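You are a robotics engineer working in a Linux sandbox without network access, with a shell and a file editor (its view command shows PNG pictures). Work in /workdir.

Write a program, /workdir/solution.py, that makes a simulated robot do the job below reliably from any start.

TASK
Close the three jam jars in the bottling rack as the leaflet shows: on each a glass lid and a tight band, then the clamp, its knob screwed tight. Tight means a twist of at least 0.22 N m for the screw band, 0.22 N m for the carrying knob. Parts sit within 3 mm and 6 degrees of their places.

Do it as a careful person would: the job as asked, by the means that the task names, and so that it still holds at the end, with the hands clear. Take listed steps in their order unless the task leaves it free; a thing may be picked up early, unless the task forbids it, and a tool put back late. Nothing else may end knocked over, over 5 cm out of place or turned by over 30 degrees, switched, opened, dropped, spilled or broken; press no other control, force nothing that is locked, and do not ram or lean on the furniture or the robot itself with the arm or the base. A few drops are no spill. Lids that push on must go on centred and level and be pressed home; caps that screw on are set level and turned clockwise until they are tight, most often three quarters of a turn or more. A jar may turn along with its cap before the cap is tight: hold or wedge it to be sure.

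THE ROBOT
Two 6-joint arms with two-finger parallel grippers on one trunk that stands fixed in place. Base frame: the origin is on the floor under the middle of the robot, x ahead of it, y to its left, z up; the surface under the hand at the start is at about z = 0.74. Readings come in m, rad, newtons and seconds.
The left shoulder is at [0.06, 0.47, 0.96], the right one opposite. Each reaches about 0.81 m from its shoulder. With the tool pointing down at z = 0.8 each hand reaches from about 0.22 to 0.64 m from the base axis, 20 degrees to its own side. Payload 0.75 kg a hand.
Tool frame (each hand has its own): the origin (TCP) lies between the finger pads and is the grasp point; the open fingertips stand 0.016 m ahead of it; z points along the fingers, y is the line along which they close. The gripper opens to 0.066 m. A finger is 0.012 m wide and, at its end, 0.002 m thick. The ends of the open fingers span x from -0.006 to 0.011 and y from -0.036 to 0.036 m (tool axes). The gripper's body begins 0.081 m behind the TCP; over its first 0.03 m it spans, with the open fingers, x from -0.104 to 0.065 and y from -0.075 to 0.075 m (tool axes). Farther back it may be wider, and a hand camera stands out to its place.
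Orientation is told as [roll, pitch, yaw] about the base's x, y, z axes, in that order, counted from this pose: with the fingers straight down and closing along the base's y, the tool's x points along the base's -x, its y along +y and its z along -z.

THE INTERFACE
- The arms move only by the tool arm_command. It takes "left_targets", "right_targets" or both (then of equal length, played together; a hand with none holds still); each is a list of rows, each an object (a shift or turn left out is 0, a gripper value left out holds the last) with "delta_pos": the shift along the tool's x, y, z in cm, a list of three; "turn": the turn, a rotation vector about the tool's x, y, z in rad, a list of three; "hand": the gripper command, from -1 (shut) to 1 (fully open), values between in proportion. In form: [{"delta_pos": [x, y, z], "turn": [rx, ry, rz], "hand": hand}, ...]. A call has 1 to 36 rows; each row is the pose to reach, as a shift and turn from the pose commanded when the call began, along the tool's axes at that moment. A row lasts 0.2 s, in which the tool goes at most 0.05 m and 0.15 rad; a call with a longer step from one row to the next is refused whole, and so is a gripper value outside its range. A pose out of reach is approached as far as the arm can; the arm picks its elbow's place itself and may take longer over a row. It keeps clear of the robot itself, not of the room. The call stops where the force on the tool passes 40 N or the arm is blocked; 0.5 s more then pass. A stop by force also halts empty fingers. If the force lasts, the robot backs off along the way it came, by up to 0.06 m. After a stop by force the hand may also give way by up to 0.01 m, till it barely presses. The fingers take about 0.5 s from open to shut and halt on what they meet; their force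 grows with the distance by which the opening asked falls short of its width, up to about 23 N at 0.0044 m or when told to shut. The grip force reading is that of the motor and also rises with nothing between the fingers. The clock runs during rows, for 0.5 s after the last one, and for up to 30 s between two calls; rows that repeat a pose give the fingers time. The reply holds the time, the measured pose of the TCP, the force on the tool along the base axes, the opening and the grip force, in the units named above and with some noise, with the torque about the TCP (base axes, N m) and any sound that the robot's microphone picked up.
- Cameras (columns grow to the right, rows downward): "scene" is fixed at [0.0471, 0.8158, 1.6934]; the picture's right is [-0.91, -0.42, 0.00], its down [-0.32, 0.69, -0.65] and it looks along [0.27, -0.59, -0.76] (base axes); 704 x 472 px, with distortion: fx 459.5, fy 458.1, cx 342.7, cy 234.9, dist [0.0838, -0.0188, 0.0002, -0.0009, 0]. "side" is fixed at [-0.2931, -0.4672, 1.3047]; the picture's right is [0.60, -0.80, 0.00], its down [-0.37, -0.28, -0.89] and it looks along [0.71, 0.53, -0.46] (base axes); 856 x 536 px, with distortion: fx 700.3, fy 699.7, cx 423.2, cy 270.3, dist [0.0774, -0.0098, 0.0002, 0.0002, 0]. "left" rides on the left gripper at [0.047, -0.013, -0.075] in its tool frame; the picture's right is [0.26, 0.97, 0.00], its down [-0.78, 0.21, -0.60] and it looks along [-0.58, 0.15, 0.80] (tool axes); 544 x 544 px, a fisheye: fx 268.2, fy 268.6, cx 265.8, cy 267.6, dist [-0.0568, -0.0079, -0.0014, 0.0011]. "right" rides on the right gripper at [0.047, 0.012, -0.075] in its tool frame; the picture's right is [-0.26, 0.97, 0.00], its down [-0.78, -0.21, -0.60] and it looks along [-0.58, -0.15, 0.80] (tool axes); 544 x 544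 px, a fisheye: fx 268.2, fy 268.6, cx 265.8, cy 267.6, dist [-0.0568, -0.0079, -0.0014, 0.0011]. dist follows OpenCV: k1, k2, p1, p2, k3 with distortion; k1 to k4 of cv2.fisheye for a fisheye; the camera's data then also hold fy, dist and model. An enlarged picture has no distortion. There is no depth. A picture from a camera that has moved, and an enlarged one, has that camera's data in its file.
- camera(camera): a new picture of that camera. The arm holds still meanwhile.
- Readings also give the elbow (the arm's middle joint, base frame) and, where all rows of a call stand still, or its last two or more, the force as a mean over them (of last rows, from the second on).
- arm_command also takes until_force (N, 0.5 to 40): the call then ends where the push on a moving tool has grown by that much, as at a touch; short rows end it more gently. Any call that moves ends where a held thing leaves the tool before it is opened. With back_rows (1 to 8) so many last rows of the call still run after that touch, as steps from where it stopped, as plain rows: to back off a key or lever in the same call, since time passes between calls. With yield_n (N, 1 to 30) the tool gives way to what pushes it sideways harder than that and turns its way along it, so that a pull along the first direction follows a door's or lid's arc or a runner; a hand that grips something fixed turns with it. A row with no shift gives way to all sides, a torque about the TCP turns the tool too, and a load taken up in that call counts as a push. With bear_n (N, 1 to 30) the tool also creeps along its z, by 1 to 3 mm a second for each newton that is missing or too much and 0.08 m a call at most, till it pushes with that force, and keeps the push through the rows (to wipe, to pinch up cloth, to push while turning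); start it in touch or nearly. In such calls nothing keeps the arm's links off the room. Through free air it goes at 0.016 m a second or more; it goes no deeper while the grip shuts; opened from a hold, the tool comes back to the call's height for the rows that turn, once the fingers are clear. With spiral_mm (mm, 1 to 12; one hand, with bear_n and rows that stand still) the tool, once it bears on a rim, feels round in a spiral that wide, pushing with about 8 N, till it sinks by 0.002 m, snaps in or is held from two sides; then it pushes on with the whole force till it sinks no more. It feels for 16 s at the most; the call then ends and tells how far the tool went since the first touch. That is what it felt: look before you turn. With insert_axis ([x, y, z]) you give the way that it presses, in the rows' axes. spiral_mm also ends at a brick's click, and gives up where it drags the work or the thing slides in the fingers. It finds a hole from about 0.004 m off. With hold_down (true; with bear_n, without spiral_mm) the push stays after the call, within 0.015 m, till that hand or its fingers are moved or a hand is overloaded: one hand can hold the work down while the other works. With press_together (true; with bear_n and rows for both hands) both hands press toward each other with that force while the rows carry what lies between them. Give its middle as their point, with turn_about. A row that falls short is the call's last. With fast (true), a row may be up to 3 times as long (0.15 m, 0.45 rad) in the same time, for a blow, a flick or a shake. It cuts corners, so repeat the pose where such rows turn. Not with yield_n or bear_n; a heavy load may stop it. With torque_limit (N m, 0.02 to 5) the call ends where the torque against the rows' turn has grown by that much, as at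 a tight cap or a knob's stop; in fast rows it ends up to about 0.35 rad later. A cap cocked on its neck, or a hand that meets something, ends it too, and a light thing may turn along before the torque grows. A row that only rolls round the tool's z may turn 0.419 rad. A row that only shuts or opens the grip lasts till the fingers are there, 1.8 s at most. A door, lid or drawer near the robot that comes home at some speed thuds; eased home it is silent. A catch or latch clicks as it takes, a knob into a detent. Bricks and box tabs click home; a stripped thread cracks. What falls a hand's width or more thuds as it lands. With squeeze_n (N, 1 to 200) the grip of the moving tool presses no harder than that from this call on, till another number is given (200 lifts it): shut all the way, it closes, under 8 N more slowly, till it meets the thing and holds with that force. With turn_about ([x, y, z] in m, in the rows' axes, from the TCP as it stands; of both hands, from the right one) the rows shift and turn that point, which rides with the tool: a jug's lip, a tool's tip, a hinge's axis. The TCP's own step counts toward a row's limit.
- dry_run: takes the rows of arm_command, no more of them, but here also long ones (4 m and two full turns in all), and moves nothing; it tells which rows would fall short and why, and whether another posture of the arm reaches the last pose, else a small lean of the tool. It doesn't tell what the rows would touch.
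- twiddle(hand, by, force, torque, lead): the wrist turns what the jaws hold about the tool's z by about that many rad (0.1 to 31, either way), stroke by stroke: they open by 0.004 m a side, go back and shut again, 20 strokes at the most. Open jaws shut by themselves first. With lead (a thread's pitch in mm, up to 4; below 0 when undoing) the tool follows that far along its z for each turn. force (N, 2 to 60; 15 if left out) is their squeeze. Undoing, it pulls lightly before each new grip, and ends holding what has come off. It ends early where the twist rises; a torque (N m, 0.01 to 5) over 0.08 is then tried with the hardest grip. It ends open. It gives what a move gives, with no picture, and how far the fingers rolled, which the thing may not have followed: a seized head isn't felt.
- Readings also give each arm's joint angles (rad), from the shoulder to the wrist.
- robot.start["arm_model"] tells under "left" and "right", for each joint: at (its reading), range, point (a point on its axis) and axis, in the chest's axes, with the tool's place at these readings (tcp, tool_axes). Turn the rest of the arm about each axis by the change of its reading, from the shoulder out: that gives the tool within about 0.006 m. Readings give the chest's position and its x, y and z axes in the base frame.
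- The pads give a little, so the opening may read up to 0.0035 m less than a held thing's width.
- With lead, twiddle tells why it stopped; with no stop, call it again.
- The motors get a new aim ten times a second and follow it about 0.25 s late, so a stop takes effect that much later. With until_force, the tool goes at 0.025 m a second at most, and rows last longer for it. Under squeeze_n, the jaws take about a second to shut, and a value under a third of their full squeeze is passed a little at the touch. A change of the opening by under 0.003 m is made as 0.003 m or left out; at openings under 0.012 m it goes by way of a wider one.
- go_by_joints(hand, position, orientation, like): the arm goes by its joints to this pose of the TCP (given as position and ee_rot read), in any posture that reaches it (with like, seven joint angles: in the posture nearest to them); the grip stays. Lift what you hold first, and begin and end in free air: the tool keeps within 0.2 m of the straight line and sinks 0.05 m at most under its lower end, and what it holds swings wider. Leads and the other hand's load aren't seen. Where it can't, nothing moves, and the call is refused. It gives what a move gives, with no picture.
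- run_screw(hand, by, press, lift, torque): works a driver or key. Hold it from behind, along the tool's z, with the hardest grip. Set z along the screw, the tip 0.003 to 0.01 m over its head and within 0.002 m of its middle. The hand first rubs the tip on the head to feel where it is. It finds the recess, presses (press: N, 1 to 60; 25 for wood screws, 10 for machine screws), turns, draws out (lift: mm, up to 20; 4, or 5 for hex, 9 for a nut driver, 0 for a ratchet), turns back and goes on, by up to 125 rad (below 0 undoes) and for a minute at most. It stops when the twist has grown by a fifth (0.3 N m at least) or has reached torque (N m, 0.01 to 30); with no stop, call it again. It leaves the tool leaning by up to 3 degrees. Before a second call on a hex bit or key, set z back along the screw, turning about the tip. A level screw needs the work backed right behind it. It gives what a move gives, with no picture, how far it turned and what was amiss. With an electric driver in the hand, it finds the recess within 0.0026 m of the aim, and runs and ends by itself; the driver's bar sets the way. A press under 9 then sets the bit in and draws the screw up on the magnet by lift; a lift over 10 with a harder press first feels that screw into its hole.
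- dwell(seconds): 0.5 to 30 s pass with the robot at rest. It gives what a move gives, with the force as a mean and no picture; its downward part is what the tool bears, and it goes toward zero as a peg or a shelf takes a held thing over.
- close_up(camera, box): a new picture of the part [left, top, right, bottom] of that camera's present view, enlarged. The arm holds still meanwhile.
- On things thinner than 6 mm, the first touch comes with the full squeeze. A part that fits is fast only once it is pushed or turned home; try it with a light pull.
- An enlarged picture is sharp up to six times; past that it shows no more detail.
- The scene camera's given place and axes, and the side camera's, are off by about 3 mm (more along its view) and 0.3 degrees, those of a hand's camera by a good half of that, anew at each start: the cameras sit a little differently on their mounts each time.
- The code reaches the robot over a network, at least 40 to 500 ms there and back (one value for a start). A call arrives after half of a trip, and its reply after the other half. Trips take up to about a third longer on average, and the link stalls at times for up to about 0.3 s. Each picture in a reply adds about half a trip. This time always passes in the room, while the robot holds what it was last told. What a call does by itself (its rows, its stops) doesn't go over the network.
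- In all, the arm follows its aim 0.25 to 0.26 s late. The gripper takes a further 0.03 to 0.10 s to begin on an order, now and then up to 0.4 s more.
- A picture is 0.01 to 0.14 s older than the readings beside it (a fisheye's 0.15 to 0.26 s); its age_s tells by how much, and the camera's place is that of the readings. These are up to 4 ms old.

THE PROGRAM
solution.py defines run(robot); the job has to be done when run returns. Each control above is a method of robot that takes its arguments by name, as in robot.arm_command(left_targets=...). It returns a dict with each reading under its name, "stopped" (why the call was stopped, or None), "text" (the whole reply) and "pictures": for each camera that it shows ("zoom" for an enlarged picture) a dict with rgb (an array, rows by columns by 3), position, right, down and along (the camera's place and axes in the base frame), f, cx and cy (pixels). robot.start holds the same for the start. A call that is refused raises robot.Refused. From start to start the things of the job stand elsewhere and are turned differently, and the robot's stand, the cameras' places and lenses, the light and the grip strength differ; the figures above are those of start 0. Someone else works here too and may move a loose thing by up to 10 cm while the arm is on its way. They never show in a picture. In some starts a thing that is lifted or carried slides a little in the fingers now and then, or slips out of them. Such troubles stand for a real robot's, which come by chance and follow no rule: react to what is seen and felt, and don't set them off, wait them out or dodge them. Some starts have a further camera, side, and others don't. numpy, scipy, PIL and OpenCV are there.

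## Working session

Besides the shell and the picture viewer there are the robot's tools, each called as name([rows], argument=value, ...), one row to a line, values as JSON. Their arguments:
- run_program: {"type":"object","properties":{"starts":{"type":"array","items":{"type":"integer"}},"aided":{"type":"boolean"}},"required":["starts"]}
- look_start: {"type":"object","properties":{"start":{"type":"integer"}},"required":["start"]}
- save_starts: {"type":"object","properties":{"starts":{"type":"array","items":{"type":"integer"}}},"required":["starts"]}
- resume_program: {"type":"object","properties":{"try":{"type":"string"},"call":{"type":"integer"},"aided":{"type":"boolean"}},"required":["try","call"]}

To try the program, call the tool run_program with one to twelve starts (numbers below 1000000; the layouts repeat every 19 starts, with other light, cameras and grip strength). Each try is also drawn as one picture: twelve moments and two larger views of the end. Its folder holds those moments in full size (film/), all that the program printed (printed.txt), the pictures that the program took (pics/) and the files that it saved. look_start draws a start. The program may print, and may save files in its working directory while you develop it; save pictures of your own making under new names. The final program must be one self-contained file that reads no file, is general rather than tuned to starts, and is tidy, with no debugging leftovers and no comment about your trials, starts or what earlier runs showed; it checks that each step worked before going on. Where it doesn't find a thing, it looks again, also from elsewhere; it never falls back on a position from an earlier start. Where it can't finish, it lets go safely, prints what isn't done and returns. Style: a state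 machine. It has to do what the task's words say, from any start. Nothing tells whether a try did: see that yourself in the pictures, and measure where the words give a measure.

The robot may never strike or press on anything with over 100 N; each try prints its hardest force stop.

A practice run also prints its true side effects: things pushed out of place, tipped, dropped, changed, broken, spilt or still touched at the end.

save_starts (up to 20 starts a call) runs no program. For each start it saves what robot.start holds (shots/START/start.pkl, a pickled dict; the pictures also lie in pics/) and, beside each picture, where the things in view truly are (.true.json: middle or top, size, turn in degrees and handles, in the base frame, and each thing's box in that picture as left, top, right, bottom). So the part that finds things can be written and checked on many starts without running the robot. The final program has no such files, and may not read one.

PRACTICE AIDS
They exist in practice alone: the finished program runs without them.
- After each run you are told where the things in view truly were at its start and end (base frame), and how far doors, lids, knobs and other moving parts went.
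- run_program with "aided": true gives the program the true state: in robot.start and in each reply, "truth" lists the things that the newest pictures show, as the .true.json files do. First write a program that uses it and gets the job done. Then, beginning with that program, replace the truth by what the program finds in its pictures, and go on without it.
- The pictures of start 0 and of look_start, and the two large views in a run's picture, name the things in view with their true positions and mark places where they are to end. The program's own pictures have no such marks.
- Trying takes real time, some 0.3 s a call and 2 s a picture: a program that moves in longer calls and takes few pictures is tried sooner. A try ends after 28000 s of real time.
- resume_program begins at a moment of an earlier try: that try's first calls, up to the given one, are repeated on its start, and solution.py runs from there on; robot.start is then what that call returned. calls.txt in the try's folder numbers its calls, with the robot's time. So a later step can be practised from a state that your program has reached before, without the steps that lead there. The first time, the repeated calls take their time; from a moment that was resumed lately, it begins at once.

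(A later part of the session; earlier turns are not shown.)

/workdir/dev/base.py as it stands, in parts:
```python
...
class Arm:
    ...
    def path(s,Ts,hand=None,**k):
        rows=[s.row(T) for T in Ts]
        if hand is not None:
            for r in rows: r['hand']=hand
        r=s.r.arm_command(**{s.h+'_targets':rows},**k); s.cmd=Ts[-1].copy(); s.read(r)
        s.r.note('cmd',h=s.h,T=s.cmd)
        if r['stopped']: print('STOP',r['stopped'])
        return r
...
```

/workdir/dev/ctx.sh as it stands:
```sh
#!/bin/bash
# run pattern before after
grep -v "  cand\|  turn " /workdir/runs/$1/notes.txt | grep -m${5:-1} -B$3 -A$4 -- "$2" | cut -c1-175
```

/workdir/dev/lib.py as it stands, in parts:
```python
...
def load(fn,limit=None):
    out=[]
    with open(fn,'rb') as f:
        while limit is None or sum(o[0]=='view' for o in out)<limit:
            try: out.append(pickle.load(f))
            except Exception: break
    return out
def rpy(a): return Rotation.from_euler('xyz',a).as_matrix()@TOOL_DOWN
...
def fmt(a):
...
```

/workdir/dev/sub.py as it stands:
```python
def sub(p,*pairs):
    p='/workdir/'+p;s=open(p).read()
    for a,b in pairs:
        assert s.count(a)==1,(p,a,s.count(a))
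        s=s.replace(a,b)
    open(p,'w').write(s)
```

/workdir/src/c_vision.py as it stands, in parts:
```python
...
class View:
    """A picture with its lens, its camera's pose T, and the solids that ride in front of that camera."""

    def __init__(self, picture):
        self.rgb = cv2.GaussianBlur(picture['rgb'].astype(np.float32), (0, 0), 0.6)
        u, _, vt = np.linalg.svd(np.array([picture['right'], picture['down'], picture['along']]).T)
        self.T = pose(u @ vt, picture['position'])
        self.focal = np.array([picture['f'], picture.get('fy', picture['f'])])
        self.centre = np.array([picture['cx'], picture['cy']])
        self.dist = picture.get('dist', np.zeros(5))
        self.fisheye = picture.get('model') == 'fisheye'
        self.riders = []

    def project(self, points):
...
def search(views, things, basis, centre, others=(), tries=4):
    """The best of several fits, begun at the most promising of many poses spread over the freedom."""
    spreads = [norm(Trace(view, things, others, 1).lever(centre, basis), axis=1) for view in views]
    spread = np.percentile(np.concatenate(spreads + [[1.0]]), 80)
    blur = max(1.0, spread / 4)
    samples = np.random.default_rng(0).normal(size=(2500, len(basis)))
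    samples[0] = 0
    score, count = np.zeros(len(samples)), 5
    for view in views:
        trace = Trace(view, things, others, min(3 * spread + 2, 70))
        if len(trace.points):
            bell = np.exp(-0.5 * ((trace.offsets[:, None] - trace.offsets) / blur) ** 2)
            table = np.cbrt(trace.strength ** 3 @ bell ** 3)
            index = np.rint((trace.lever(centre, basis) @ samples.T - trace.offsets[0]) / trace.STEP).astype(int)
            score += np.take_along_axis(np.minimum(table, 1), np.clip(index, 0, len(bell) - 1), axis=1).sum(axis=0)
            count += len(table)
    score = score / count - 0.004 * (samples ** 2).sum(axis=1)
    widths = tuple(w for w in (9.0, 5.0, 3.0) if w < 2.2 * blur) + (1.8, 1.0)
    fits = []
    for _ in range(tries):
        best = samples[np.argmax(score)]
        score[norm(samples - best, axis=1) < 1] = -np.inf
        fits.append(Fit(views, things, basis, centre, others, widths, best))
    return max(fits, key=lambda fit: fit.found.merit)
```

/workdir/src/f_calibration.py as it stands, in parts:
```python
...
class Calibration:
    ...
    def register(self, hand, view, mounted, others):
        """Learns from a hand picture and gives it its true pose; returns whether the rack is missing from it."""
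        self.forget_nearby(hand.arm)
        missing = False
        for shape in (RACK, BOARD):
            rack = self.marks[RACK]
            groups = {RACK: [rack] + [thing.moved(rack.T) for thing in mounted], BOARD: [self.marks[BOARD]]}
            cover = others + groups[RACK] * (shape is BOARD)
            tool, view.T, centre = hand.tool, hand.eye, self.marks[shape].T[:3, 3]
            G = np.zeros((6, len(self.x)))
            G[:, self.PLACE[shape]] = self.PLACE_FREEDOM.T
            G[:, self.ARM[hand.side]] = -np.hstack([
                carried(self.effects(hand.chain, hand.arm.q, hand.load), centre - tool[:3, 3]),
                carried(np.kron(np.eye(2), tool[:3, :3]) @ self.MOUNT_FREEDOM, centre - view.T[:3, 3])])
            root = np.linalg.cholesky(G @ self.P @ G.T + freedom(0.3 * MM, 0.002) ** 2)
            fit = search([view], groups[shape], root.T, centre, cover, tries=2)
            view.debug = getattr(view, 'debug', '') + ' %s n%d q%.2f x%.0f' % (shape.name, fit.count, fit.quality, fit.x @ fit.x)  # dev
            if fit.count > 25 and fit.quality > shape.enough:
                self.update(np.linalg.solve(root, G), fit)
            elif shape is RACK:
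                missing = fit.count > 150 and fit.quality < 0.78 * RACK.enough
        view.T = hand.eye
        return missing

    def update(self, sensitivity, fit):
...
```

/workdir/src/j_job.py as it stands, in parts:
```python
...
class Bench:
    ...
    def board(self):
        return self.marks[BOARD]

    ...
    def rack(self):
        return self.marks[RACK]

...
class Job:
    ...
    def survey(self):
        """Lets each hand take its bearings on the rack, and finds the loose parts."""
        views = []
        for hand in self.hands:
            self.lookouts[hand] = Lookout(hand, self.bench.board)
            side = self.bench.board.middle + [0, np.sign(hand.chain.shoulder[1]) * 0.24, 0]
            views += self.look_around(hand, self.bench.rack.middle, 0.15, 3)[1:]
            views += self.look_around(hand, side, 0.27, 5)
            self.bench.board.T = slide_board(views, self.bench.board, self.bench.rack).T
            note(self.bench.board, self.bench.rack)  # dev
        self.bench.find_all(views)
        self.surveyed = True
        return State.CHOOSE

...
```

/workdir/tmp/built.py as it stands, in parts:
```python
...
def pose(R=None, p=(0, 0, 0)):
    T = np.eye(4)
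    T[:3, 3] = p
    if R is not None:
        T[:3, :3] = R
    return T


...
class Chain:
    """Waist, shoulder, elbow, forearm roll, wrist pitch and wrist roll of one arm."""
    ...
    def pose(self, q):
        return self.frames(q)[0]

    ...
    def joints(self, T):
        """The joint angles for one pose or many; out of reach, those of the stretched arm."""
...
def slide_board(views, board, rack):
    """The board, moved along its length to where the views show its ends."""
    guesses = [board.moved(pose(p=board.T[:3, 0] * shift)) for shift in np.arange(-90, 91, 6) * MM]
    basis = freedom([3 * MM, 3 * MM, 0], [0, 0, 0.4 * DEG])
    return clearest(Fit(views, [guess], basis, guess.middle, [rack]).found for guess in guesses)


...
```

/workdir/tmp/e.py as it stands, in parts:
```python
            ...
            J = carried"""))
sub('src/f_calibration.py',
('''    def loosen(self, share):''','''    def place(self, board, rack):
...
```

run_program(starts=[450,441,437,394,456,457,458,459], aided=true)

```text
start 450: the program ran to its end; ended at 1827 s after 744 calls; force stops 2, the hardest at 40 N; side effects: none; picture: runs/028_start450/film.png
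truly, at the start (base frame, m): plum jam jar middle [0.4, 0.244, 0.789], turned 93.0 degrees; glass lid middle [0.455, 0.421, 0.753], turned 1.0 degrees; plum jam jar middle [0.343, 0.361, 0.777], turned 165.0 degrees; glass lid middle [0.457, 0.315, 0.759], turned 53.0 degrees; plum jam jar middle [0.742, 0.224, 0.765], turned 21.0 degrees; glass lid middle [0.586, 0.265, 0.759], turned -110.0 degrees; three-armed clamp middle [0.64, -0.147, 0.76], turned 45.0 degrees; screw band middle [0.333, -0.08, 0.75], turned -107.0 degrees; screw band middle [0.369, -0.184, 0.757], turned 142.0 degrees; screw band middle [0.507, -0.148, 0.762], turned 112.0 degrees; carrying knob middle [0.428, -0.044, 0.769], turned -91.0 degrees; bottling rack middle [0.495, 0.1, 0.814], turned -90.0 degrees; preserving board middle [0.535, 0.1, 0.746], turned -90.0 degrees
truly, at the end (base frame, m): plum jam jar middle [0.557, 0.099, 0.799], turned 147.0 degrees; glass lid middle [0.464, 0.045, 0.837], turned 180.0 degrees; plum jam jar middle [0.464, 0.153, 0.799], turned -153.0 degrees; glass lid middle [0.465, 0.153, 0.837], turned 12.0 degrees; plum jam jar middle [0.464, 0.046, 0.799], turned -93.0 degrees; glass lid middle [0.557, 0.1, 0.837], turned -161.0 degrees; three-armed clamp middle [0.509, 0.1, 0.856], turned -90.0 degrees; screw band middle [0.557, 0.099, 0.836], turned 89.0 degrees; screw band middle [0.464, 0.046, 0.836], turned -162.0 degrees; screw band middle [0.464, 0.153, 0.836], turned 89.0 degrees; carrying knob middle [0.495, 0.1, 0.881], turned 159.0 degrees
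truly, parts that move: linen top drawer slides from 0 (shut) to 230 (open) mm: 0 at the start, 0 to 0 on the way, 0 at the end; linen second drawer slides from 0 (shut) to 230 (open) mm: 0 at the start, 0 to 0 on the way, 0 at the end
HAND ONLY
the jars are closed and clamped

start 441: the program ran to its end; ended at 1420 s after 772 calls; force stops 4, the hardest at 40 N; side effects: none; picture: runs/028_start441/film.png
truly, at the start (base frame, m): plum jam jar middle [0.505, 0.179, 0.789], turned 21.0 degrees; glass lid middle [0.348, 0.179, 0.747], turned -9.0 degrees; plum jam jar middle [0.524, 0.265, 0.789], turned 176.0 degrees; glass lid middle [0.423, 0.15, 0.759], turned 96.0 degrees; plum jam jar middle [0.653, 0.174, 0.789], turned -1.0 degrees; glass lid middle [0.363, 0.246, 0.747], turned 128.0 degrees; three-armed clamp middle [0.587, -0.275, 0.76], turned -10.0 degrees; screw band middle [0.335, -0.133, 0.75], turned 142.0 degrees; screw band middle [0.445, -0.28, 0.762], turned 30.0 degrees; screw band middle [0.349, -0.25, 0.75], turned 1.0 degrees; carrying knob middle [0.355, 0.111, 0.757], turned 104.0 degrees; bottling rack middle [0.495, 0.0, 0.814], turned -90.0 degrees; preserving board middle [0.535, 0.0, 0.746], turned -90.0 degrees
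truly, at the end (base frame, m): plum jam jar middle [0.464, 0.053, 0.799], turned 27.0 degrees; glass lid middle [0.462, -0.055, 0.837], turned -9.0 degrees; plum jam jar middle [0.463, -0.054, 0.799], turned 147.0 degrees; glass lid middle [0.557, -0.002, 0.837], turned -176.0 degrees; plum jam jar middle [0.556, -0.001, 0.799], turned 28.0 degrees; glass lid middle [0.463, 0.053, 0.837], turned 77.0 degrees; three-armed clamp middle [0.486, 0.012, 0.856], turned 30.0 degrees; screw band middle [0.463, -0.054, 0.836], turned 9.0 degrees; screw band middle [0.556, -0.001, 0.836], turned 137.0 degrees; screw band middle [0.464, 0.053, 0.836], turned -169.0 degrees; carrying knob middle [0.495, -0.001, 0.881], turned -38.0 degrees
truly, parts that move: linen top drawer slides from 0 (shut) to 230 (open) mm: 0 at the start, 0 to 0 on the way, 0 at the end
approach: the jar is not where it was
the jars are closed and clamped

start 437: the program ran to its end; ended at 1499 s after 828 calls; force stops 7, the hardest at 40 N; side effects: none; picture: runs/028_start437/film.png
truly, at the start (base frame, m): plum jam jar middle [0.352, 0.191, 0.782], turned 23.0 degrees; glass lid middle [0.693, 0.294, 0.755], turned 69.0 degrees; plum jam jar middle [0.644, 0.095, 0.789], turned 172.0 degrees; glass lid middle [0.537, 0.152, 0.759], turned 76.0 degrees; plum jam jar middle [0.503, 0.268, 0.789], turned 141.0 degrees; glass lid middle [0.377, 0.277, 0.755], turned -9.0 degrees; three-armed clamp middle [0.66, -0.244, 0.76], turned 87.0 degrees; screw band middle [0.438, -0.224, 0.762], turned 98.0 degrees; screw band middle [0.346, -0.278, 0.75], turned 73.0 degrees; screw band middle [0.526, -0.169, 0.762], turned 136.0 degrees; carrying knob middle [0.357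, -0.171, 0.757], turned -166.0 degrees; bottling rack middle [0.495, 0.0, 0.814], turned -90.0 degrees; preserving board middle [0.535, 0.0, 0.746], turned -90.0 degrees
truly, at the end (base frame, m): plum jam jar middle [0.557, -0.001, 0.799], turned 147.0 degrees; glass lid middle [0.464, 0.053, 0.837], turned 105.0 degrees; plum jam jar middle [0.464, 0.053, 0.799], turned -153.0 degrees; glass lid middle [0.464, -0.054, 0.837], turned 141.0 degrees; plum jam jar middle [0.464, -0.054, 0.799], turned 87.0 degrees; glass lid middle [0.557, -0.001, 0.837], turned 152.0 degrees; three-armed clamp middle [0.487, -0.014, 0.856], turned 148.0 degrees; screw band middle [0.464, -0.054, 0.836], turned -141.0 degrees; screw band middle [0.464, 0.053, 0.836], turned -106.0 degrees; screw band middle [0.557, -0.001, 0.836], turned -117.0 degrees; carrying knob middle [0.495, -0.001, 0.881], turned 133.0 degrees
truly, parts that move: linen top drawer slides from 0 (shut) to 230 (open) mm: 0 at the start, 0 to 0 on the way, 0 at the end; linen second drawer slides from 0 (shut) to 230 (open) mm: 0 at the start, 0 to 0 on the way, 0 at the end
grasp: the fingers have missed the knob
the jars are closed and clamped

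start 394: the program ran to its end; ended at 1533 s after 751 calls; force stops 1, the hardest at 40 N; side effects: none; picture: runs/028_start394/film.png
truly, at the start (base frame, m): plum jam jar middle [0.339, 0.302, 0.777], turned -90.0 degrees; glass lid middle [0.36, 0.399, 0.747], turned -12.0 degrees; plum jam jar middle [0.71, 0.221, 0.783], turned 91.0 degrees; glass lid middle [0.456, 0.419, 0.754], turned 178.0 degrees; plum jam jar middle [0.649, 0.359, 0.789], turned -120.0 degrees; glass lid middle [0.518, 0.315, 0.759], turned 126.0 degrees; three-armed clamp middle [0.645, -0.106, 0.76], turned -170.0 degrees; screw band middle [0.356, -0.089, 0.75], turned -142.0 degrees; screw band middle [0.43, -0.15, 0.762], turned -90.0 degrees; screw band middle [0.35, -0.192, 0.75], turned -131.0 degrees; carrying knob middle [0.5, -0.126, 0.769], turned 149.0 degrees; bottling rack middle [0.495, 0.1, 0.814], turned -90.0 degrees; preserving board middle [0.535, 0.1, 0.746], turned -90.0 degrees; gingerbread wall middle [0.535, 0.345, 0.564], turned -90.0 degrees; gingerbread gable middle [0.59, 0.345, 0.587], turned -90.0 degrees
truly, at the end (base frame, m): plum jam jar middle [0.465, 0.153, 0.799], turned -93.0 degrees; glass lid middle [0.465, 0.153, 0.837], turned -99.0 degrees; plum jam jar middle [0.465, 0.045, 0.799], turned 87.0 degrees; glass lid middle [0.465, 0.045, 0.837], turned -38.0 degrees; plum jam jar middle [0.558, 0.099, 0.799], turned -153.0 degrees; glass lid middle [0.557, 0.098, 0.837], turned 166.0 degrees; three-armed clamp middle [0.512, 0.099, 0.856], turned -89.0 degrees; screw band middle [0.558, 0.099, 0.836], turned 17.0 degrees; screw band middle [0.465, 0.153, 0.836], turned 92.0 degrees; screw band middle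 [0.465, 0.045, 0.836], turned 104.0 degrees; carrying knob middle [0.496, 0.099, 0.881], turned -179.0 degrees
truly, parts that move: linen top drawer slides from 0 (shut) to 230 (open) mm: 0 at the start, 0 to 0 on the way, 0 at the end
approach: the jar lies otherwise than it seemed
lower: the jar does not go down on its seat
the jars are closed and clamped

start 456: the program ran to its end; ended at 1437 s after 756 calls; force stops 3, the hardest at 40 N; side effects: none; picture: runs/028_start456/film.png
truly, at the start (base frame, m): plum jam jar middle [0.352, 0.191, 0.782], turned 23.0 degrees; glass lid middle [0.693, 0.294, 0.755], turned 69.0 degrees; plum jam jar middle [0.644, 0.095, 0.789], turned 172.0 degrees; glass lid middle [0.537, 0.152, 0.759], turned 76.0 degrees; plum jam jar middle [0.503, 0.268, 0.789], turned 141.0 degrees; glass lid middle [0.377, 0.277, 0.755], turned -9.0 degrees; three-armed clamp middle [0.66, -0.244, 0.76], turned 87.0 degrees; screw band middle [0.438, -0.224, 0.762], turned 98.0 degrees; screw band middle [0.346, -0.278, 0.75], turned 73.0 degrees; screw band middle [0.526, -0.169, 0.762], turned 136.0 degrees; carrying knob middle [0.357, -0.171, 0.757], turned -166.0 degrees; bottling rack middle [0.495, 0.0, 0.814], turned -90.0 degrees; preserving board middle [0.535, 0.0, 0.746], turned -90.0 degrees
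truly, at the end (base frame, m): plum jam jar middle [0.557, 0.0, 0.799], turned 147.0 degrees; glass lid middle [0.465, -0.054, 0.837], turned 51.0 degrees; plum jam jar middle [0.464, -0.053, 0.799], turned -152.0 degrees; glass lid middle [0.558, 0.0, 0.837], turned 144.0 degrees; plum jam jar middle [0.465, 0.054, 0.799], turned 147.0 degrees; glass lid middle [0.465, 0.054, 0.837], turned 162.0 degrees; three-armed clamp middle [0.487, -0.012, 0.856], turned 149.0 degrees; screw band middle [0.465, 0.054, 0.836], turned -162.0 degrees; screw band middle [0.464, -0.053, 0.836], turned -59.0 degrees; screw band middle [0.557, 0.0, 0.836], turned -107.0 degrees; carrying knob middle [0.495, 0.0, 0.881], turned -132.0 degrees
truly, parts that move: linen top drawer slides from 0 (shut) to 230 (open) mm: 0 at the start, 0 to 0 on the way, 0 at the end
HAND ONLY
approach: the clamp is not where it was
the jars are closed and clamped

start 457: the program ran to its end; ended at 1639 s after 847 calls; force stops 0; side effects: none; picture: runs/028_start457/film.png
truly, at the start (base frame, m): plum jam jar middle [0.459, 0.258, 0.789], turned -129.0 degrees; glass lid middle [0.359, 0.154, 0.747], turned 55.0 degrees; plum jam jar middle [0.62, 0.165, 0.789], turned -90.0 degrees; glass lid middle [0.635, 0.327, 0.75], turned -147.0 degrees; plum jam jar middle [0.549, 0.252, 0.789], turned 135.0 degrees; glass lid middle [0.355, 0.296, 0.747], turned -129.0 degrees; three-armed clamp middle [0.618, -0.2, 0.76], turned -90.0 degrees; screw band middle [0.449, -0.151, 0.762], turned 9.0 degrees; screw band middle [0.333, -0.17, 0.75], turned -161.0 degrees; screw band middle [0.458, -0.319, 0.759], turned 16.0 degrees; carrying knob middle [0.371, -0.262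, 0.757], turned 141.0 degrees; bottling rack middle [0.495, 0.0, 0.814], turned -90.0 degrees; preserving board middle [0.535, 0.0, 0.746], turned -90.0 degrees
truly, at the end (base frame, m): plum jam jar middle [0.464, 0.054, 0.799], turned -93.0 degrees; glass lid middle [0.556, 0.001, 0.837], turned 37.0 degrees; plum jam jar middle [0.557, 0.0, 0.799], turned -33.0 degrees; glass lid middle [0.464, 0.054, 0.837], turned 129.0 degrees; plum jam jar middle [0.464, -0.053, 0.799], turned 88.0 degrees; glass lid middle [0.464, -0.054, 0.837], turned -144.0 degrees; three-armed clamp middle [0.51, 0.001, 0.856], turned -91.0 degrees; screw band middle [0.557, 0.0, 0.836], turned 56.0 degrees; screw band middle [0.464, -0.053, 0.836], turned -89.0 degrees; screw band middle [0.464, 0.054, 0.836], turned -1.0 degrees; carrying knob middle [0.495, 0.0, 0.881], turned 91.0 degrees
truly, parts that move: linen top drawer slides from 0 (shut) to 230 (open) mm: 0 at the start, 0 to 0 on the way, 0 at the end; linen second drawer slides from 0 (shut) to 230 (open) mm: 0 at the start, 0 to 0 on the way, 0 at the end
HAND ONLY
approach: the band is not where it was
approach: the band is not where it was
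approach: the band is not where it was
lower: the band does not go down on its seat
approach: the clamp is not where it was
lower: the clamp does not go down on its seat
the jars are closed and clamped

start 458: the program ran to its end; ended at 1330 s after 688 calls; force stops 7, the hardest at 40 N; side effects: none; picture: runs/028_start458/film.png
truly, at the start (base frame, m): plum jam jar middle [0.71, 0.202, 0.783], turned -14.0 degrees; glass lid middle [0.375, 0.28, 0.754], turned -169.0 degrees; plum jam jar middle [0.601, 0.279, 0.789], turned 158.0 degrees; glass lid middle [0.458, 0.239, 0.759], turned -13.0 degrees; plum jam jar middle [0.436, 0.398, 0.789], turned 1.0 degrees; glass lid middle [0.336, 0.374, 0.747], turned 125.0 degrees; three-armed clamp middle [0.618, -0.1, 0.76], turned -90.0 degrees; screw band middle [0.331, -0.052, 0.75], turned -134.0 degrees; screw band middle [0.332, -0.148, 0.75], turned 48.0 degrees; screw band middle [0.483, -0.125, 0.762], turned 75.0 degrees; carrying knob middle [0.608, -0.208, 0.769], turned 104.0 degrees; bottling rack middle [0.495, 0.1, 0.814], turned -90.0 degrees; preserving board middle [0.535, 0.1, 0.746], turned -90.0 degrees
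truly, at the end (base frame, m): plum jam jar middle [0.465, 0.153, 0.799], turned -93.0 degrees; glass lid middle [0.465, 0.153, 0.837], turned 86.0 degrees; plum jam jar middle [0.557, 0.1, 0.799], turned 148.0 degrees; glass lid middle [0.557, 0.1, 0.837], turned 45.0 degrees; plum jam jar middle [0.464, 0.046, 0.799], turned -33.0 degrees; glass lid middle [0.465, 0.046, 0.837], turned -178.0 degrees; three-armed clamp middle [0.487, 0.112, 0.856], turned 30.0 degrees; screw band middle [0.557, 0.1, 0.836], turned 54.0 degrees; screw band middle [0.465, 0.153, 0.836], turned -168.0 degrees; screw band middle [0.464, 0.046, 0.836], turned -155.0 degrees; carrying knob middle [0.495, 0.1, 0.881], turned -174.0 degrees
truly, parts that move: linen top drawer slides from 0 (shut) to 230 (open) mm: 0 at the start, 0 to 0 on the way, 0 at the end; linen second drawer slides from 0 (shut) to 230 (open) mm: 0 at the start, 0 to 0 on the way, 0 at the end
the jars are closed and clamped

start 459: the program ran to its end; ended at 1615 s after 745 calls; force stops 9, the hardest at 40 N; side effects: none; picture: runs/028_start459/film.png
truly, at the start (base frame, m): plum jam jar middle [0.713, 0.373, 0.782], turned 108.0 degrees; glass lid middle [0.622, 0.294, 0.759], turned -21.0 degrees; plum jam jar middle [0.681, 0.221, 0.789], turned 108.0 degrees; glass lid middle [0.338, 0.373, 0.747], turned -21.0 degrees; plum jam jar middle [0.626, 0.405, 0.789], turned -173.0 degrees; glass lid middle [0.427, 0.406, 0.759], turned 164.0 degrees; three-armed clamp middle [0.618, -0.1, 0.76], turned -90.0 degrees; screw band middle [0.347, -0.078, 0.75], turned 98.0 degrees; screw band middle [0.383, -0.201, 0.757], turned 170.0 degrees; screw band middle [0.515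, -0.165, 0.762], turned -90.0 degrees; carrying knob middle [0.48, -0.036, 0.769], turned 5.0 degrees; bottling rack middle [0.495, 0.1, 0.814], turned -90.0 degrees; preserving board middle [0.535, 0.1, 0.746], turned -90.0 degrees
truly, at the end (base frame, m): plum jam jar middle [0.465, 0.046, 0.799], turned 147.0 degrees; glass lid middle [0.558, 0.099, 0.837], turned -52.0 degrees; plum jam jar middle [0.465, 0.153, 0.799], turned 27.0 degrees; glass lid middle [0.465, 0.046, 0.837], turned -153.0 degrees; plum jam jar middle [0.558, 0.1, 0.799], turned -153.0 degrees; glass lid middle [0.465, 0.154, 0.837], turned 55.0 degrees; three-armed clamp middle [0.488, 0.113, 0.856], turned 30.0 degrees; screw band middle [0.558, 0.1, 0.836], turned -102.0 degrees; screw band middle [0.465, 0.046, 0.836], turned -139.0 degrees; screw band middle [0.465, 0.153, 0.836], turned -2.0 degrees; carrying knob middle [0.496, 0.1, 0.881], turned 5.0 degrees
truly, parts that move: linen top drawer slides from 0 (shut) to 230 (open) mm: 0 at the start, 0 to 0 on the way, 0 at the end
approach: the knob is not where it was
the jars are closed and clamped
```

```bash
cd /workdir; cp -r src backup/src_028; head -75 runs/028_start457/notes.txt | cut -c1-170; sh dev/ctx.sh 028_start457 "SETBACK" 6 0 | cut -c1-200
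```

```text
LOCATE t=0 #0
   resync #1
   resync #3
rack 0.41
board(518 27 746) t0 rack(478 28 814) t0
SURVEY t=50 #16
 look #18 (-10.3 7.9 -3.5 -50 -3.4 50)  rack n355 q0.47 x4 board n135 q0.62 x2
 look #20 (-4.0 2.7 -0.4 -0.8 1.8 -32)  rack n365 q0.44 x4 board n143 q0.68 x1
 look #22 (1.6 -0.6 0.9 2.8 -1.2 -3.8)  rack n335 q0.44 x1 board n161 q0.64 x1
 look #24 (-0.0 0.8 -0.6 -1.5 -2.3 -3.3)  rack n252 q0.41 x1 board n123 q0.67 x1
 look #26 (-0.0 -0.2 0.2 0.4 0.3 -0.8)  rack n271 q0.39 x0 board n107 q0.65 x1
 look #28 (0.0 -0.7 -0.4 -0.6 -0.9 -1.9)  rack n324 q0.42 x0 board n146 q0.61 x1
 look #30 (-0.5 -0.3 0.1 -2.7 0.1 -2.5)  rack n376 q0.44 x1 board n148 q0.59 x3
 look #32 (-0.3 0.1 0.2 0.8 0.8 1.0)  rack n371 q0.40 x1 board n177 q0.60 x1
board(514 14.6 746) t0 <err(-21 14.6 0.0) t0 y1.9> rack(475 12.5 814) t0 <err(-20 12.5 0.0) t0 y1.7>
 look #35 (-10.0 -1.8 -3.8 14.7 -17.6 -3.3)  rack n348 q0.48 x4 board n122 q0.65 x1
 look #37 (3.7 2.8 -0.8 7.2 -11.2 -8.0)  rack n341 q0.47 x5 board n138 q0.62 x3
 look #39 (1.3 0.7 -0.1 -0.7 2.8 -4.8)  rack n319 q0.52 x1 board n110 q0.61 x1
 look #41 (1.7 -0.6 0.6 -1.6 -0.5 -0.4)  rack n196 q0.45 x0 board n106 q0.71 x2
 look #43 (0.5 -0.2 0.0 0.5 0.8 -0.5)  rack n209 q0.42 x0 board n111 q0.68 x2
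 look #45 (0.7 0.2 -0.1 -0.0 -0.7 0.8)  rack n291 q0.40 x1 board n102 q0.68 x3
 look #47 (-1.7 1.6 0.2 -1.3 -1.6 -0.4)  rack n294 q0.44 x1 board n136 q0.67 x0
 look #49 (0.8 -0.5 -0.1 -0.1 0.5 1.0)  rack n368 q0.48 x1 board n140 q0.65 x2
board(530 2.7 746) t0 <err(-4.7 2.7 0.0) t0 y0.0> rack(492 2.6 814) t0 <err(-3.3 2.6 0.0) t0 y0.1>
  cand jar (554 270 786) 0.66 0.34 jar(544 255 789) t0 <err(-4.6 3.0 0.3) t0 y1.3>
  cand jar (454 274 786) 0.65 0.36 jar(455 261 789) t0 <err(-4.3 3.0 0.0) t0 y1.0>
  cand jar (624 172 786) 0.58 0.29 jar(616 169 789) t0 <err(-4.3 3.8 -0.5) t0 y2.2>
  cand jar (606 -362 774) 0.24 0.19 jar(607 -360 765) t89 <err(-12.7 -525 -24) t0 y-29.9>
  cand jar (584 -340 774) 0.23 0.15 jar(589 -343 765) t90 <err(-31 -508 -24) t0 y-26.8>
  cand jar (648 190 786) 0.20 0.04 jar(644 190 777) t92 <err(24 25 -11.9) t0 y4.6>
  cand jar (572 -368 774) 0.17 0.09 jar(579 -361 765) t89 <err(-41 -526 -24) t0 y26.6>
  cand jar (622 -336 774) 0.16 0.11 jar(622 -342 764) t88 <err(1.8 -507 -25) t0 y-26.8>
  cand jar (640 -360 774) 0.16 0.12 jar(636 -359 765) t89 <err(16.0 -524 -24) t0 y29.9>
  cand band (438 -140 770) 0.73 0.45 band(433 -138 760) t0 <err(-16.2 12.5 -1.5) t0>
  cand band (448 -304 770) 0.70 0.56 band(447 -308 757) t23 <err(-10.9 11.3 -2.3) t23>
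  cand band (322 -160 758) 0.50 0.55 band(318 -162 750) t0 <err(-15.1 8.2 -0.1) t0>
  cand band (354 -152 758) 0.28 0.09 band(359 -152 766) t56 <err(26 18.4 16.4) t0>
  cand band (348 -182 758) 0.16 0.08 band(357 -184 765) t52 <err(24 -13.9 15.5) t0>
  cand band (738 -142 758) 0.13 0.12 band(738 -142 750) t0 <err(289 9.4 -12.1) t0>
  cand band (686 -136 770) 0.12 0.09 band(679 -134 767) t54 <err(230 16.5 5.5) t0>
  cand band (686 -186 770) 0.12 0.12 band(676 -185 766) t59 <err(227 -34 3.9) t0>
  cand band (744 -212 758) 0.12 0.10 band(743 -217 750) t0 <err(294 -66 -12.1) t0>
  cand band (364 120 764) 0.11 0.05 band(366 119 750) t0 <err(-83 270 -12.1) t0>
  cand band (336 -128 758) 0.11 0.08 band(343 -129 750) t0 <err(10.2 41 -0.0) t0>
  cand band (684 -234 770) 0.11 0.09 band(679 -235 767) t55 <err(221 84 8.2) t23>
  cand band (364 262 764) 0.11 0.05 band(369 261 766) t64 <err(-80 412 4.1) t0>
  cand band (744 -182 758) 0.11 0.08 band(739 -178 750) t0 <err(290 -27 -12.1) t0>
  cand clamp (588 -182 768) 0.60 0.34 clamp(589 -184 759) t0 <err(-13.8 15.8 -0.9) t0 y1.5>
  cand clamp (570 -334 756) 0.34 0.13 clamp(569 -330 801) t57 <err(-34 -130 41) t0 y15.9>
  cand clamp (788 -322 756) 0.34 0.11 clamp(789 -327 748) t0 <err(187 -127 -11.8) t0 y-51.7>
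  cand clamp (362 -240 761) 0.34 0.12 clamp(361 -241 748) t0 <err(-241 -41 -12.0) t0 y-26.4>
  cand clamp (354 -270 756) 0.31 0.07 clamp(354 -269 748) t0 <err(-248 -69 -12.0) t0 y48.3>
  cand clamp (700 -328 759) 0.31 0.14 clamp(704 -319 776) t59 <err(101 -119 16.2) t0 y-32.3>
  cand clamp (806 -212 756) 0.29 0.08 clamp(805 -213 748) t0 <err(202 -13.4 -12.0) t0 y1.2>
  cand clamp (628 -330 758) 0.27 0.14 clamp(629 -321 776) t59 <err(27 -121 15.9) t0 y-34.5>
  cand clamp (452 92 768) 0.26 0.08 clamp(450 90 760) t0 <err(-153 290 -0.0) t0 y-36.9>
  cand clamp (380 288 768) 0.26 0.09 clamp(386 290 776) t48 <err(-216 490 16.0) t0 y16.1>
  cand clamp (658 -328 759) 0.26 0.13 clamp(659 -322 776) t57 <err(57 -122 16.0) t0 y-40.9>
  cand clamp (382 140 768) 0.25 0.07 clamp(384 142 760) t0 <err(-218 342 -0.1) t0 y-36.4>
  cand knob (576 -332 767) 0.58 0.06 knob(577 -335 757) t0 <err(206 -73 0.0) t0>
  cand knob (360 -248 769) 0.55 0.68 knob(359 -253 757) t0 <err(-12.1 8.7 -0.1) t0>
  cand lid (624 324 758) 0.79 0.31 lid(629 328 751) t10 <err(-5.6 0.8 0.5) t11>
  cand lid (358 294 751) 0.72 0.35 lid(350 298 747) t0 <err(-5.1 2.4 -0.4) t0>
  cand lid (344 160 749) 0.69 0.26 lid(354 157 747) t0 <err(-4.7 2.5 0.2) t0>
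  cand lid (582 -316 759) 0.48 0.08 lid(582 -315 747) t0 <err(223 -469 -0.0) t0>
  cand lid (708 -312 749) 0.46 0.10 lid(708 -310 757) t52 <err(349 -464 9.6) t0>
  cand lid (758 -310 749) 0.44 0.03 lid(758 -304 747) t0 <err(399 -458 -0.1) t0>
  cand lid (788 -236 749) 0.42 0.04 lid(791 -236 747) t0 <err(432 -390 0.1) t0>
  cand lid (658 -368 749) 0.42 0.07 lid(657 -366 747) t0 <err(298 -520 -0.0) t0>
  cand lid (598 298 761) 0.41 0.05 lid(597 299 759) t0 <err(-38 -28 9.0) t11>
  cand lid (394 298 761) 0.40 0.04 lid(396 299 759) t0 <err(41 2.5 12.0) t0>
  cand lid (784 -196 749) 0.39 0.03 lid(782 -197 747) t0 <err(147 -524 -3.1) t11>
  cand lid (646 -314 761) 0.38 0.07 lid(645 -317 758) t65 <err(286 -471 10.9) t0>
  cand lid (552 -316 759) 0.38 0.07 lid(553 -316 747) t0 <err(194 -470 -0.1) t0>
  cand lid (818 -238 749) 0.37 0.03 lid(817 -241 747) t0 <err(182 -568 -3.0) t11>
  seated (1.1 -0.2 -0.3) 0.36 -0.00
CHOOSE t=442 #238
 route band(433 -138 760) t0 <err(-13.0 9.9 -1.5) t0> 1.20 right h7 lean30 (554 3.4 832)
APPROACH t=442 #238
 look #241 (-0.2 -2.1 -1.2 -4.9 -1.5 -0.2)  rack n398 q0.33 x4 board n81 q0.69 x3
  measure n116 q0.08 x2.5 (1.5 2.5 2.5 -18.3 7.0 0.0) band(434 -136 763) t1 <err(-11.5 12.4 1.0) t0>
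!!! SETBACK the band is not where it was
```

```bash
cd /workdir && python3 - <<'E'
import sys; sys.path.insert(0,'dev')
from sub import sub
sub('src/c_vision.py',
('''    """A picture with its lens, its camera's pose T, and the solids that ride in front of that camera."""
''','''    """A picture with its lens, its camera's pose T (in_rack: in the rack's frame), and the solids riding before it."""
'''),
('''        self.riders = []
''','''        self.riders, self.in_rack = [], None
'''))
sub('src/f_calibration.py',
('''        view.T = hand.eye
        return missing
''','''        view.T, view.in_rack = hand.eye, inv(self.marks[RACK].T) @ hand.eye
        return missing
'''))
sub('src/j_job.py',
('''            self.bench.board.T = slide_board(''','''            for view in views:
                view.T = self.bench.rack.T @ view.in_rack
            self.bench.board.T = slide_board('''))
E
grep -B14 "does not go down" runs/028_start457/notes.txt | cut -c1-190; echo; grep -B4 "not where" runs/028_start45[69]/notes.txt runs/028_start441/notes.txt -h| cut -c1-190;  grep -B14 "have missed" runs/028_start437/notes.txt | cut -c1-190; grep -B14 "does not go down" runs/028_start394/notes.txt | cut -c1-190
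```

```text
  hover (-1.5 1.2 15.8)
  settle (-0.7 -0.9 -11.7) #529
 look #530 (-0.2 -0.1 -0.0 0.2 -0.3 -0.1)  rack n347 q0.47 x2 board n82 q0.71 x0
  measure n95 q0.64 x0.0 (-0.0 0.0 -0.2 0.3 0.1 0.4) band(460 57 848) t1 <err(0.8 1.7 -0.2) t3>
  hover (-1.4 0.6 5.8)
  settle (0.2 -0.1 -2.3) #531
 look #532 (0.0 0.0 -0.2 0.0 0.2 -0.1)  rack n352 q0.49 x1 board n94 q0.68 x1
  measure n95 q0.67 x0.1 (-0.0 -0.0 0.2 -12.3 11.6 -0.6) band(461 58 858) t1 <err(-0.1 0.7 -0.3) t2>
  hover (-0.3 1.6 15.7)
LOWER t=966 #532
  down (3.9 0.7 11.1) (17.9 29 0.0)
 look #535 (0.4 0.3 0.4 0.3 -0.6 0.9)  rack n349 q0.49 x4 board n88 q0.71 x0
  measure n95 q0.64 x0.1 (-0.0 -0.0 -0.1 9.2 6.5 -0.2) band(459 61 853) t2 <err(0.1 -0.2 -0.6) t1>
  down (-1.6 5.9 11.4) (16.3 27 3.0)
!!! SETBACK the band does not go down on its seat
--
  measure n122 q0.37 x0.1 (0.1 0.1 -0.3 -11.6 10.1 -5.9) clamp(489 2.7 930) t0 <err(0.7 1.0 -1.3) t1 y0.5>
ALIGN t=1189 #627
 look #630 (0.8 0.5 1.2 2.0 -2.2 0.3)  rack n452 q0.44 x13 board n54 q0.66 x1
  measure n123 q0.36 x0.0 (-0.2 -0.1 0.2 -2.2 -6.4 0.2) clamp(492 5.3 895) t0 <err(1.2 0.7 -0.8) t1 y0.1>
   resync #632
  settle (-0.5 0.3 1.9) #637
 look #638 (0.3 0.4 0.7 1.3 -1.1 0.6)  rack n442 q0.42 x13 board n51 q0.69 x0
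  measure n123 q0.38 x0.0 (-0.0 0.0 0.1 0.5 -1.0 1.0) clamp(492 5.2 892) t0 <err(1.0 0.5 0.1) t1 y0.3>
  hover (0.3 0.6 37)
LOWER t=1202 #638
  down (0.7 0.6 5.9) (20 25 4.9)
 look #641 (0.1 0.0 0.4 0.7 -0.5 0.4)  rack n403 q0.45 x7 board n48 q0.66 x1
  measure n122 q0.38 x0.0 (0.1 -0.0 -0.0 1.2 -1.0 -0.3) clamp(493 4.4 881) t1 <err(1.7 0.8 0.5) t1 y0.4>
  down (1.2 0.1 6.0) (19.5 23 5.3)
!!! SETBACK the clamp does not go down on its seat

 route clamp(689 -256 761) t0 <err(6.4 -11.0 0.7) t0 y-0.9> 2.10 right h8 lean36 (502 1.6 848)
APPROACH t=989 #557
 look #559 (0.4 0.1 -0.2 -0.6 0.4 -0.3)  rack n0 q0.00 x0 board n25 q0.55 x0
  measure n164 q0.14 x2.4 (-0.8 -1.1 1.0 -2.3 33 90) clamp(688 -257 762) t2 <err(5.5 -12.0 1.7) t0 y4.3>
!!! SETBACK the clamp is not where it was
--
 route knob(300 0.7 757) t0 <err(-2.0 1.6 0.0) t0> 0.08 left h21 lean6 (490 101 871)
APPROACH t=1235 #601
 look #604 (-0.3 -0.3 -0.5 -0.2 1.1 0.6)  rack n82 q0.48 x2 board n26 q0.54 x1
  measure n54 q0.00 x0.0 (-0.0 -0.1 0.1 0.7 0.1 0.9) knob(299 0.6 757) t0 <err(1.0 -78 0.1) t0>
!!! SETBACK the knob is not where it was
--
APPROACH t=189 #77
   resync #78
 look #80 (0.5 -0.1 -0.2 -3.0 -2.0 -1.4)  rack n379 q0.34 x0 board n77 q0.61 x1
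  measure n201 q0.07 x4.9 (1.4 2.7 -1.9 -36 48 101) jar(507 180 787) t3 <err(-39 32 -2.0) t0 y4.5>
!!! SETBACK the jar is not where it was
INSPECT t=1108 #648
 look #649 (0.0 0.1 -0.1 -0.3 -0.0 0.7)  rack n455 q0.54 x1 board n90 q0.74 x0
  measure n142 q0.42 x0.2 (0.0 -0.6 0.3 10.0 -6.5 -25) clamp(496 0.8 856) t1 <err(0.7 -0.2 -0.2) t0 y1.1>
  seated (0.1 -0.5 0.3) 0.68 -1.42
CHOOSE t=1108 #649
 route knob(357 -172 757) t0 <err(-0.5 -2.1 0.1) t0> 0.62 right h21 lean24 (496 1.4 871)
APPROACH t=1108 #649
 look #651 (-0.1 -0.1 -0.1 -0.4 -1.8 -0.6)  rack n22 q0.50 x4 board n71 q0.62 x0
  measure n76 q0.66 x1.5 (2.2 2.0 -0.4 1.5 -0.4 18.1) knob(359 -170 757) t0 <err(1.7 -0.1 -0.3) t0>
GRASP t=1116 #651
  settle (1.1 1.1 1.1) #653
  down (-0.5 -0.5 1.7) (3.2 3.7 4.9)
  settle (0.2 0.3 -0.2) #658
  shut 0.00 (-0.6 -0.3 -1.2) knob(359 -170 757) t0 <err(29 78 -0.3) t0>
!!! SETBACK the fingers have missed the knob
  measure n182 q0.51 x0.0 (0.3 -0.0 -0.2 -0.6 3.1 0.9) jar(462 46 838) t1 <err(-0.6 0.3 0.4) t1 y0.4>
  settle (-0.4 -0.4 -0.2) #139
 look #140 (0.1 -0.0 0.0 -1.1 -0.6 1.2)  rack n283 q0.49 x1 board n43 q0.48 x1
  measure n182 q0.49 x0.0 (-0.1 0.0 -0.0 0.5 -0.0 0.4) jar(460 46 826) t0 <err(-0.3 0.4 1.0) t0 y0.3>
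  hover (0.8 -0.8 27)
  settle (-0.6 0.0 -1.2) #141
 look #142 (0.1 0.0 0.0 0.1 -0.7 0.3)  rack n281 q0.48 x0 board n43 q0.46 x1
  measure n182 q0.50 x0.0 (-0.1 0.0 0.0 -0.4 0.6 -1.0) jar(459 46 825) t0 <err(-0.4 -0.3 0.2) t0 y0.3>
  hover (0.6 -0.5 26)
LOWER t=293 #142
  down (0.8 -1.8 5.5) (-1.1 -2.3 9.0)
 look #145 (0.1 0.2 -0.3 1.9 -0.0 0.9)  rack n257 q0.43 x0 board n39 q0.42 x7
  measure n147 q0.53 x0.7 (-1.1 0.4 0.1 14.4 32 -13.8) jar(460 46 817) t1 <err(0.3 0.7 -0.2) t1 y-0.0>
  down (0.6 -0.5 4.8) (-5.3 2.3 10.7)
!!! SETBACK the jar does not go down on its seat
```

```bash
cd /workdir && grep -B42 -A32 "band does not go down" runs/028_start457/notes.txt | cut -c1-170; python3 - <<'E'
import sys; sys.path.insert(0,'/workdir/dev')
from lib import *
L=load('/workdir/runs/028_start457/log.pkl');n=0;ch=Chain(L[0][2],'right')
for name,k,r in L[1:]:
    if r is not None: n+=1;last=r;ln=name
    elif name=='cmd' and 519<=n<=545:
        T=pose(rpy(last['right_ee_rot']),last['right_position']);q=ch.joints(T)
        print(n,ln[:5],fmt(T[:3,3]),q,'lag',fmt(q-ch.joints(k['T'])),last['right_contact_force'],last['stopped'])
E
```

```text
SEARCH t=911 #500
 look #502 (-0.2 -0.2 -0.1 -0.5 0.9 0.2)  rack n21 q0.44 x0 board n78 q0.63 x0
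 look #504 (-0.2 -0.1 -0.2 -0.4 1.1 0.4)  rack n252 q0.53 x0 board n111 q0.62 x1
 look #506 (0.2 0.1 -0.1 0.5 -1.2 -0.9)  rack n23 q0.62 x1 board n113 q0.64 x1
  cand band (454 -316 768) 0.73 0.61 band(455 -317 758) t23 <err(0.1 -0.6 -1.3) t22>
  either 0.61 band(455 -317 758) t23 <err(0.1 -0.6 -1.3) t22> 0.44 band(455 -316 757) t159 <err(0.1 -0.1 -2.0) t22>
CHOOSE t=924 #506
 route band(455 -317 758) t23 <err(0.1 -0.6 -1.3) t22> 1.43 right h7 lean-30 (461 58 832)
APPROACH t=924 #506
 look #508 (0.2 -1.0 0.2 -0.6 -0.9 -1.1)  rack n183 q0.42 x3 board n68 q0.66 x5
  measure n116 q0.67 x0.5 (-1.2 -0.8 0.5 20 -2.0 -0.8) band(454 -318 758) t24 <err(-1.0 -1.4 -0.8) t22>
GRASP t=932 #508
  settle (-0.7 0.5 1.1) #510
  down (1.5 -1.3 1.8) (-10.8 -5.6 4.3)
  settle (0.7 0.2 -0.1) #512
  shut 51.00 (0.3 0.2 -1.0) band(454 -318 758) t24 <err(-1.0 -1.4 -0.8) t23>
 look #515 (0.0 -0.3 -0.3 -0.6 0.0 0.0)  rack n157 q0.41 x3 board n61 q0.69 x4
  measure n95 q0.64 x3.5 (-1.3 -1.7 0.2 -22 -12.0 -6.1) band(455 -318 794) t23 <err(-0.5 -2.2 -0.8) t23>
CARRY t=942 #515
  place cost 0.38 (461 58 832)
 look #517 (-0.7 1.3 -0.2 2.1 1.9 0.1)  rack n277 q0.49 x5 board n111 q0.71 x2
  measure n95 q0.65 x0.1 (-0.2 0.1 -0.5 2.6 2.0 -0.3) band(457 60 930) t3 <err(0.7 0.9 -0.5) t2>
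ALIGN t=950 #517
 look #520 (0.2 0.2 0.3 0.2 -1.6 -0.1)  rack n356 q0.48 x4 board n88 q0.69 x0
  measure n95 q0.61 x0.3 (-0.0 0.1 0.1 7.3 -40 -0.1) band(459 56 854) t2 <err(0.4 0.4 -1.0) t2>
  settle (-0.3 -0.2 -1.8) #523
 look #524 (-0.3 -0.2 -0.2 -0.1 0.1 -0.5)  rack n356 q0.48 x3 board n94 q0.68 x1
  measure n95 q0.62 x0.0 (-0.1 -0.0 0.0 3.2 7.1 0.1) band(459 58 858) t0 <err(0.7 1.2 -1.2) t3>
  hover (-1.5 1.2 15.8)
  settle (-0.7 -0.9 -11.7) #529
 look #530 (-0.2 -0.1 -0.0 0.2 -0.3 -0.1)  rack n347 q0.47 x2 board n82 q0.71 x0
  measure n95 q0.64 x0.0 (-0.0 0.0 -0.2 0.3 0.1 0.4) band(460 57 848) t1 <err(0.8 1.7 -0.2) t3>
  hover (-1.4 0.6 5.8)
  settle (0.2 -0.1 -2.3) #531
 look #532 (0.0 0.0 -0.2 0.0 0.2 -0.1)  rack n352 q0.49 x1 board n94 q0.68 x1
  measure n95 q0.67 x0.1 (-0.0 -0.0 0.2 -12.3 11.6 -0.6) band(461 58 858) t1 <err(-0.1 0.7 -0.3) t2>
  hover (-0.3 1.6 15.7)
LOWER t=966 #532
  down (3.9 0.7 11.1) (17.9 29 0.0)
 look #535 (0.4 0.3 0.4 0.3 -0.6 0.9)  rack n349 q0.49 x4 board n88 q0.71 x0
  measure n95 q0.64 x0.1 (-0.0 -0.0 -0.1 9.2 6.5 -0.2) band(459 61 853) t2 <err(0.1 -0.2 -0.6) t1>
  down (-1.6 5.9 11.4) (16.3 27 3.0)
!!! SETBACK the band does not go down on its seat
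RECOVER t=972 #535
CARRY t=972 #535
  place cost 0.52 (461 58 832)
 look #538 (-0.2 -0.8 0.3 -3.6 2.8 -1.9)  rack n293 q0.45 x5 board n123 q0.67 x9
  measure n95 q0.64 x0.4 (0.0 -0.1 0.5 -36 -8.6 -2.1) band(460 56 933) t2 <err(0.9 0.9 1.0) t3>
ALIGN t=984 #538
 look #541 (0.6 0.3 1.4 2.1 -2.3 0.8)  rack n292 q0.41 x19 board n91 q0.71 x2
  measure n95 q0.70 x0.0 (-0.1 0.1 -0.2 -6.0 2.0 0.1) band(462 60 871) t0 <err(1.3 0.8 1.6) t2>
  settle (-0.4 -0.0 -0.2) #544
 look #545 (0.0 0.1 -0.3 0.3 -0.9 0.7)  rack n265 q0.46 x5 board n81 q0.66 x3
  measure n95 q0.70 x0.0 (-0.0 0.0 0.0 6.0 4.5 0.3) band(459 59 859) t1 <err(0.9 0.5 0.7) t2>
  hover (-1.9 1.0 16.7)
  settle (1.1 -0.7 2.0) #550
 look #551 (-0.0 -0.0 -0.2 -0.2 -0.1 0.1)  rack n278 q0.47 x3 board n83 q0.65 x4
  measure n95 q0.71 x0.0 (-0.0 0.0 -0.1 -4.8 -4.2 -0.2) band(460 58 861) t1 <err(0.3 0.7 1.5) t2>
  hover (-0.3 0.1 19.5)
LOWER t=1000 #551
  down (2.1 -0.3 1.5) (-0.7 -0.8 6.2)
 look #554 (-0.0 -0.1 -0.1 -0.0 -1.0 0.1)  rack n235 q0.44 x4 board n62 q0.62 x3
  measure n95 q0.67 x0.3 (0.0 -0.5 -0.0 -30 -6.2 -0.0) band(460 58 844) t2 <err(0.9 0.7 1.0) t2>
  down (-0.9 -0.2 2.0) (26 23 -1.4)
INSPECT t=1011 #558
 look #559 (-0.2 -0.0 -0.3 -0.5 0.7 -0.2)  rack n335 q0.47 x3 board n112 q0.64 x6
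  measure n100 q0.67 x1.8 (0.9 -2.2 1.1 9.0 17.6 0.0) band(461 56 843) t1 <err(0.8 0.4 1.1) t0>
  seated (0.7 -2.1 1.1) 1.13 0.00
CHOOSE t=1011 #559
ENGAGE t=1011 #559
 stroke left 16.00 45.00 -72.00
 look #562 (0.4 -0.0 0.5 -1.4 2.9 2.5)  rack n467 q0.50 x14 board n96 q0.62 x3
  measure n116 q0.69 x2.9 (-0.8 -1.8 1.0 -3.2 -0.8 0.0) band(461 57 843) t0 <err(0.4 1.1 1.0) t0>
  settle (0.2 0.7 -0.3) #563
TWIST t=1032 #564
519 arm_c (452 53 866) [ 1.025  1.053  0.557 -0.345  1.223 -2.235] lag (0.2 14.8 22 2.0 -6.0 3.4) [-6.8, -10.1, -0.3] None
521 arm_c (453 54 870) [ 1.014  1.077  0.486 -0.303  1.272 -2.267] lag (3.9 0.4 35 -3.0 -14.1 7.8) [-3.0, -3.7, 1.3] None
522 go_by (454 56 870) [ 1.014  1.094  0.453 -0.303  1.283 -2.272] lag (-3.2 17.5 -4.7 4.9 15.3 -0.8) [-13.7, -24.7, 0.8] None
523 go_by (453 56 870) [ 1.017  1.093  0.455 -0.306  1.285 -2.27 ] lag (-2.7 16.4 26 0.9 -16.2 0.9) [7.6, 10.6, 1.2] None
525 go_by (455 57 886) [ 1.018  1.1    0.393 -0.309  1.328 -2.283] lag (2.6 23 -12.6 4.9 13.7 -2.2) [-14.2, -21.6, -0.8] None
526 go_by (455 57 876) [ 1.017  1.107  0.413 -0.31   1.309 -2.281] lag (0.7 30 -13.6 4.2 15.7 -6.5) [-5.3, -8.4, 0.0] None
527 go_by (454 56 864) [ 1.017  1.117  0.428 -0.311  1.294 -2.274] lag (-2.3 40 9.6 3.7 -3.2 0.2) [13.3, 22.3, -1.2] None
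528 go_by (454 57 881) [ 1.019  1.104  0.401 -0.312  1.322 -2.278] lag (-1.6 27 13.6 -1.1 -2.1 4.0) [-8.2, -14.2, -3.3] None
529 go_by (454 56 861) [ 1.018  1.119  0.435 -0.313  1.291 -2.271] lag (3.3 42 13.3 -2.8 -6.4 2.2) [14.8, 25.5, -1.3] None
531 go_by (454 56 870) [ 1.016  1.092  0.458 -0.309  1.278 -2.272] lag (3.1 58 7.2 0.6 1.8 -0.0) [1.3, 2.9, -7.7] None
533 arm_c (458 56 866) [ 1.015  1.051  0.565 -0.331  1.185 -2.228] lag (1.4 43 -0.5 -0.1 5.6 1.4) [17.9, 29.3, 0.0] None
534 arm_c (452 58 866) [ 1.025  1.025  0.618 -0.34   1.152 -2.209] lag (-1.7 37 0.9 -2.5 0.9 2.9) [16.3, 26.6, 3.0] None
536 arm_c (450 41 968) [0.828 0.861 0.598 0.311 1.29  1.416] lag (4.8 49 8.3 -10.9 0.3 -3.8) [21.8, 25.0, 3.9] None
537 arm_c (462 47 953) [0.784 0.969 0.469 0.437 1.327 2.15 ] lag (0.4 3.8 26 2.5 -8.9 -6.3) [-19.7, -19.2, -4.7] None
539 arm_c (466 51 898) [0.775 1.033 0.528 0.482 1.241 2.072] lag (2.3 6.6 5.2 -6.1 -0.2 -1.8) [3.4, 4.0, 4.9] None
540 arm_c (466 52 891) [0.776 1.037 0.547 0.487 1.217 2.065] lag (-2.3 37 -7.0 -5.1 4.4 5.2) [15.0, 14.4, 1.1] None
542 arm_c (463 50 878) [0.777 1.014 0.634 0.499 1.163 2.032] lag (3.4 48 18.0 -4.9 -7.6 -5.3) [26.5, 26.1, -1.5] None
543 go_by (464 51 880) [0.777 1.014 0.63  0.5   1.159 2.032] lag (3.3 47 14.3 -5.9 -3.8 -5.4) [22.6, 22.6, -2.0] None
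544 go_by (463 50 878) [0.776 1.013 0.637 0.504 1.159 2.036] lag (2.0 47 12.7 -2.8 -4.9 -3.6) [25.8, 24.7, -2.3] None
```

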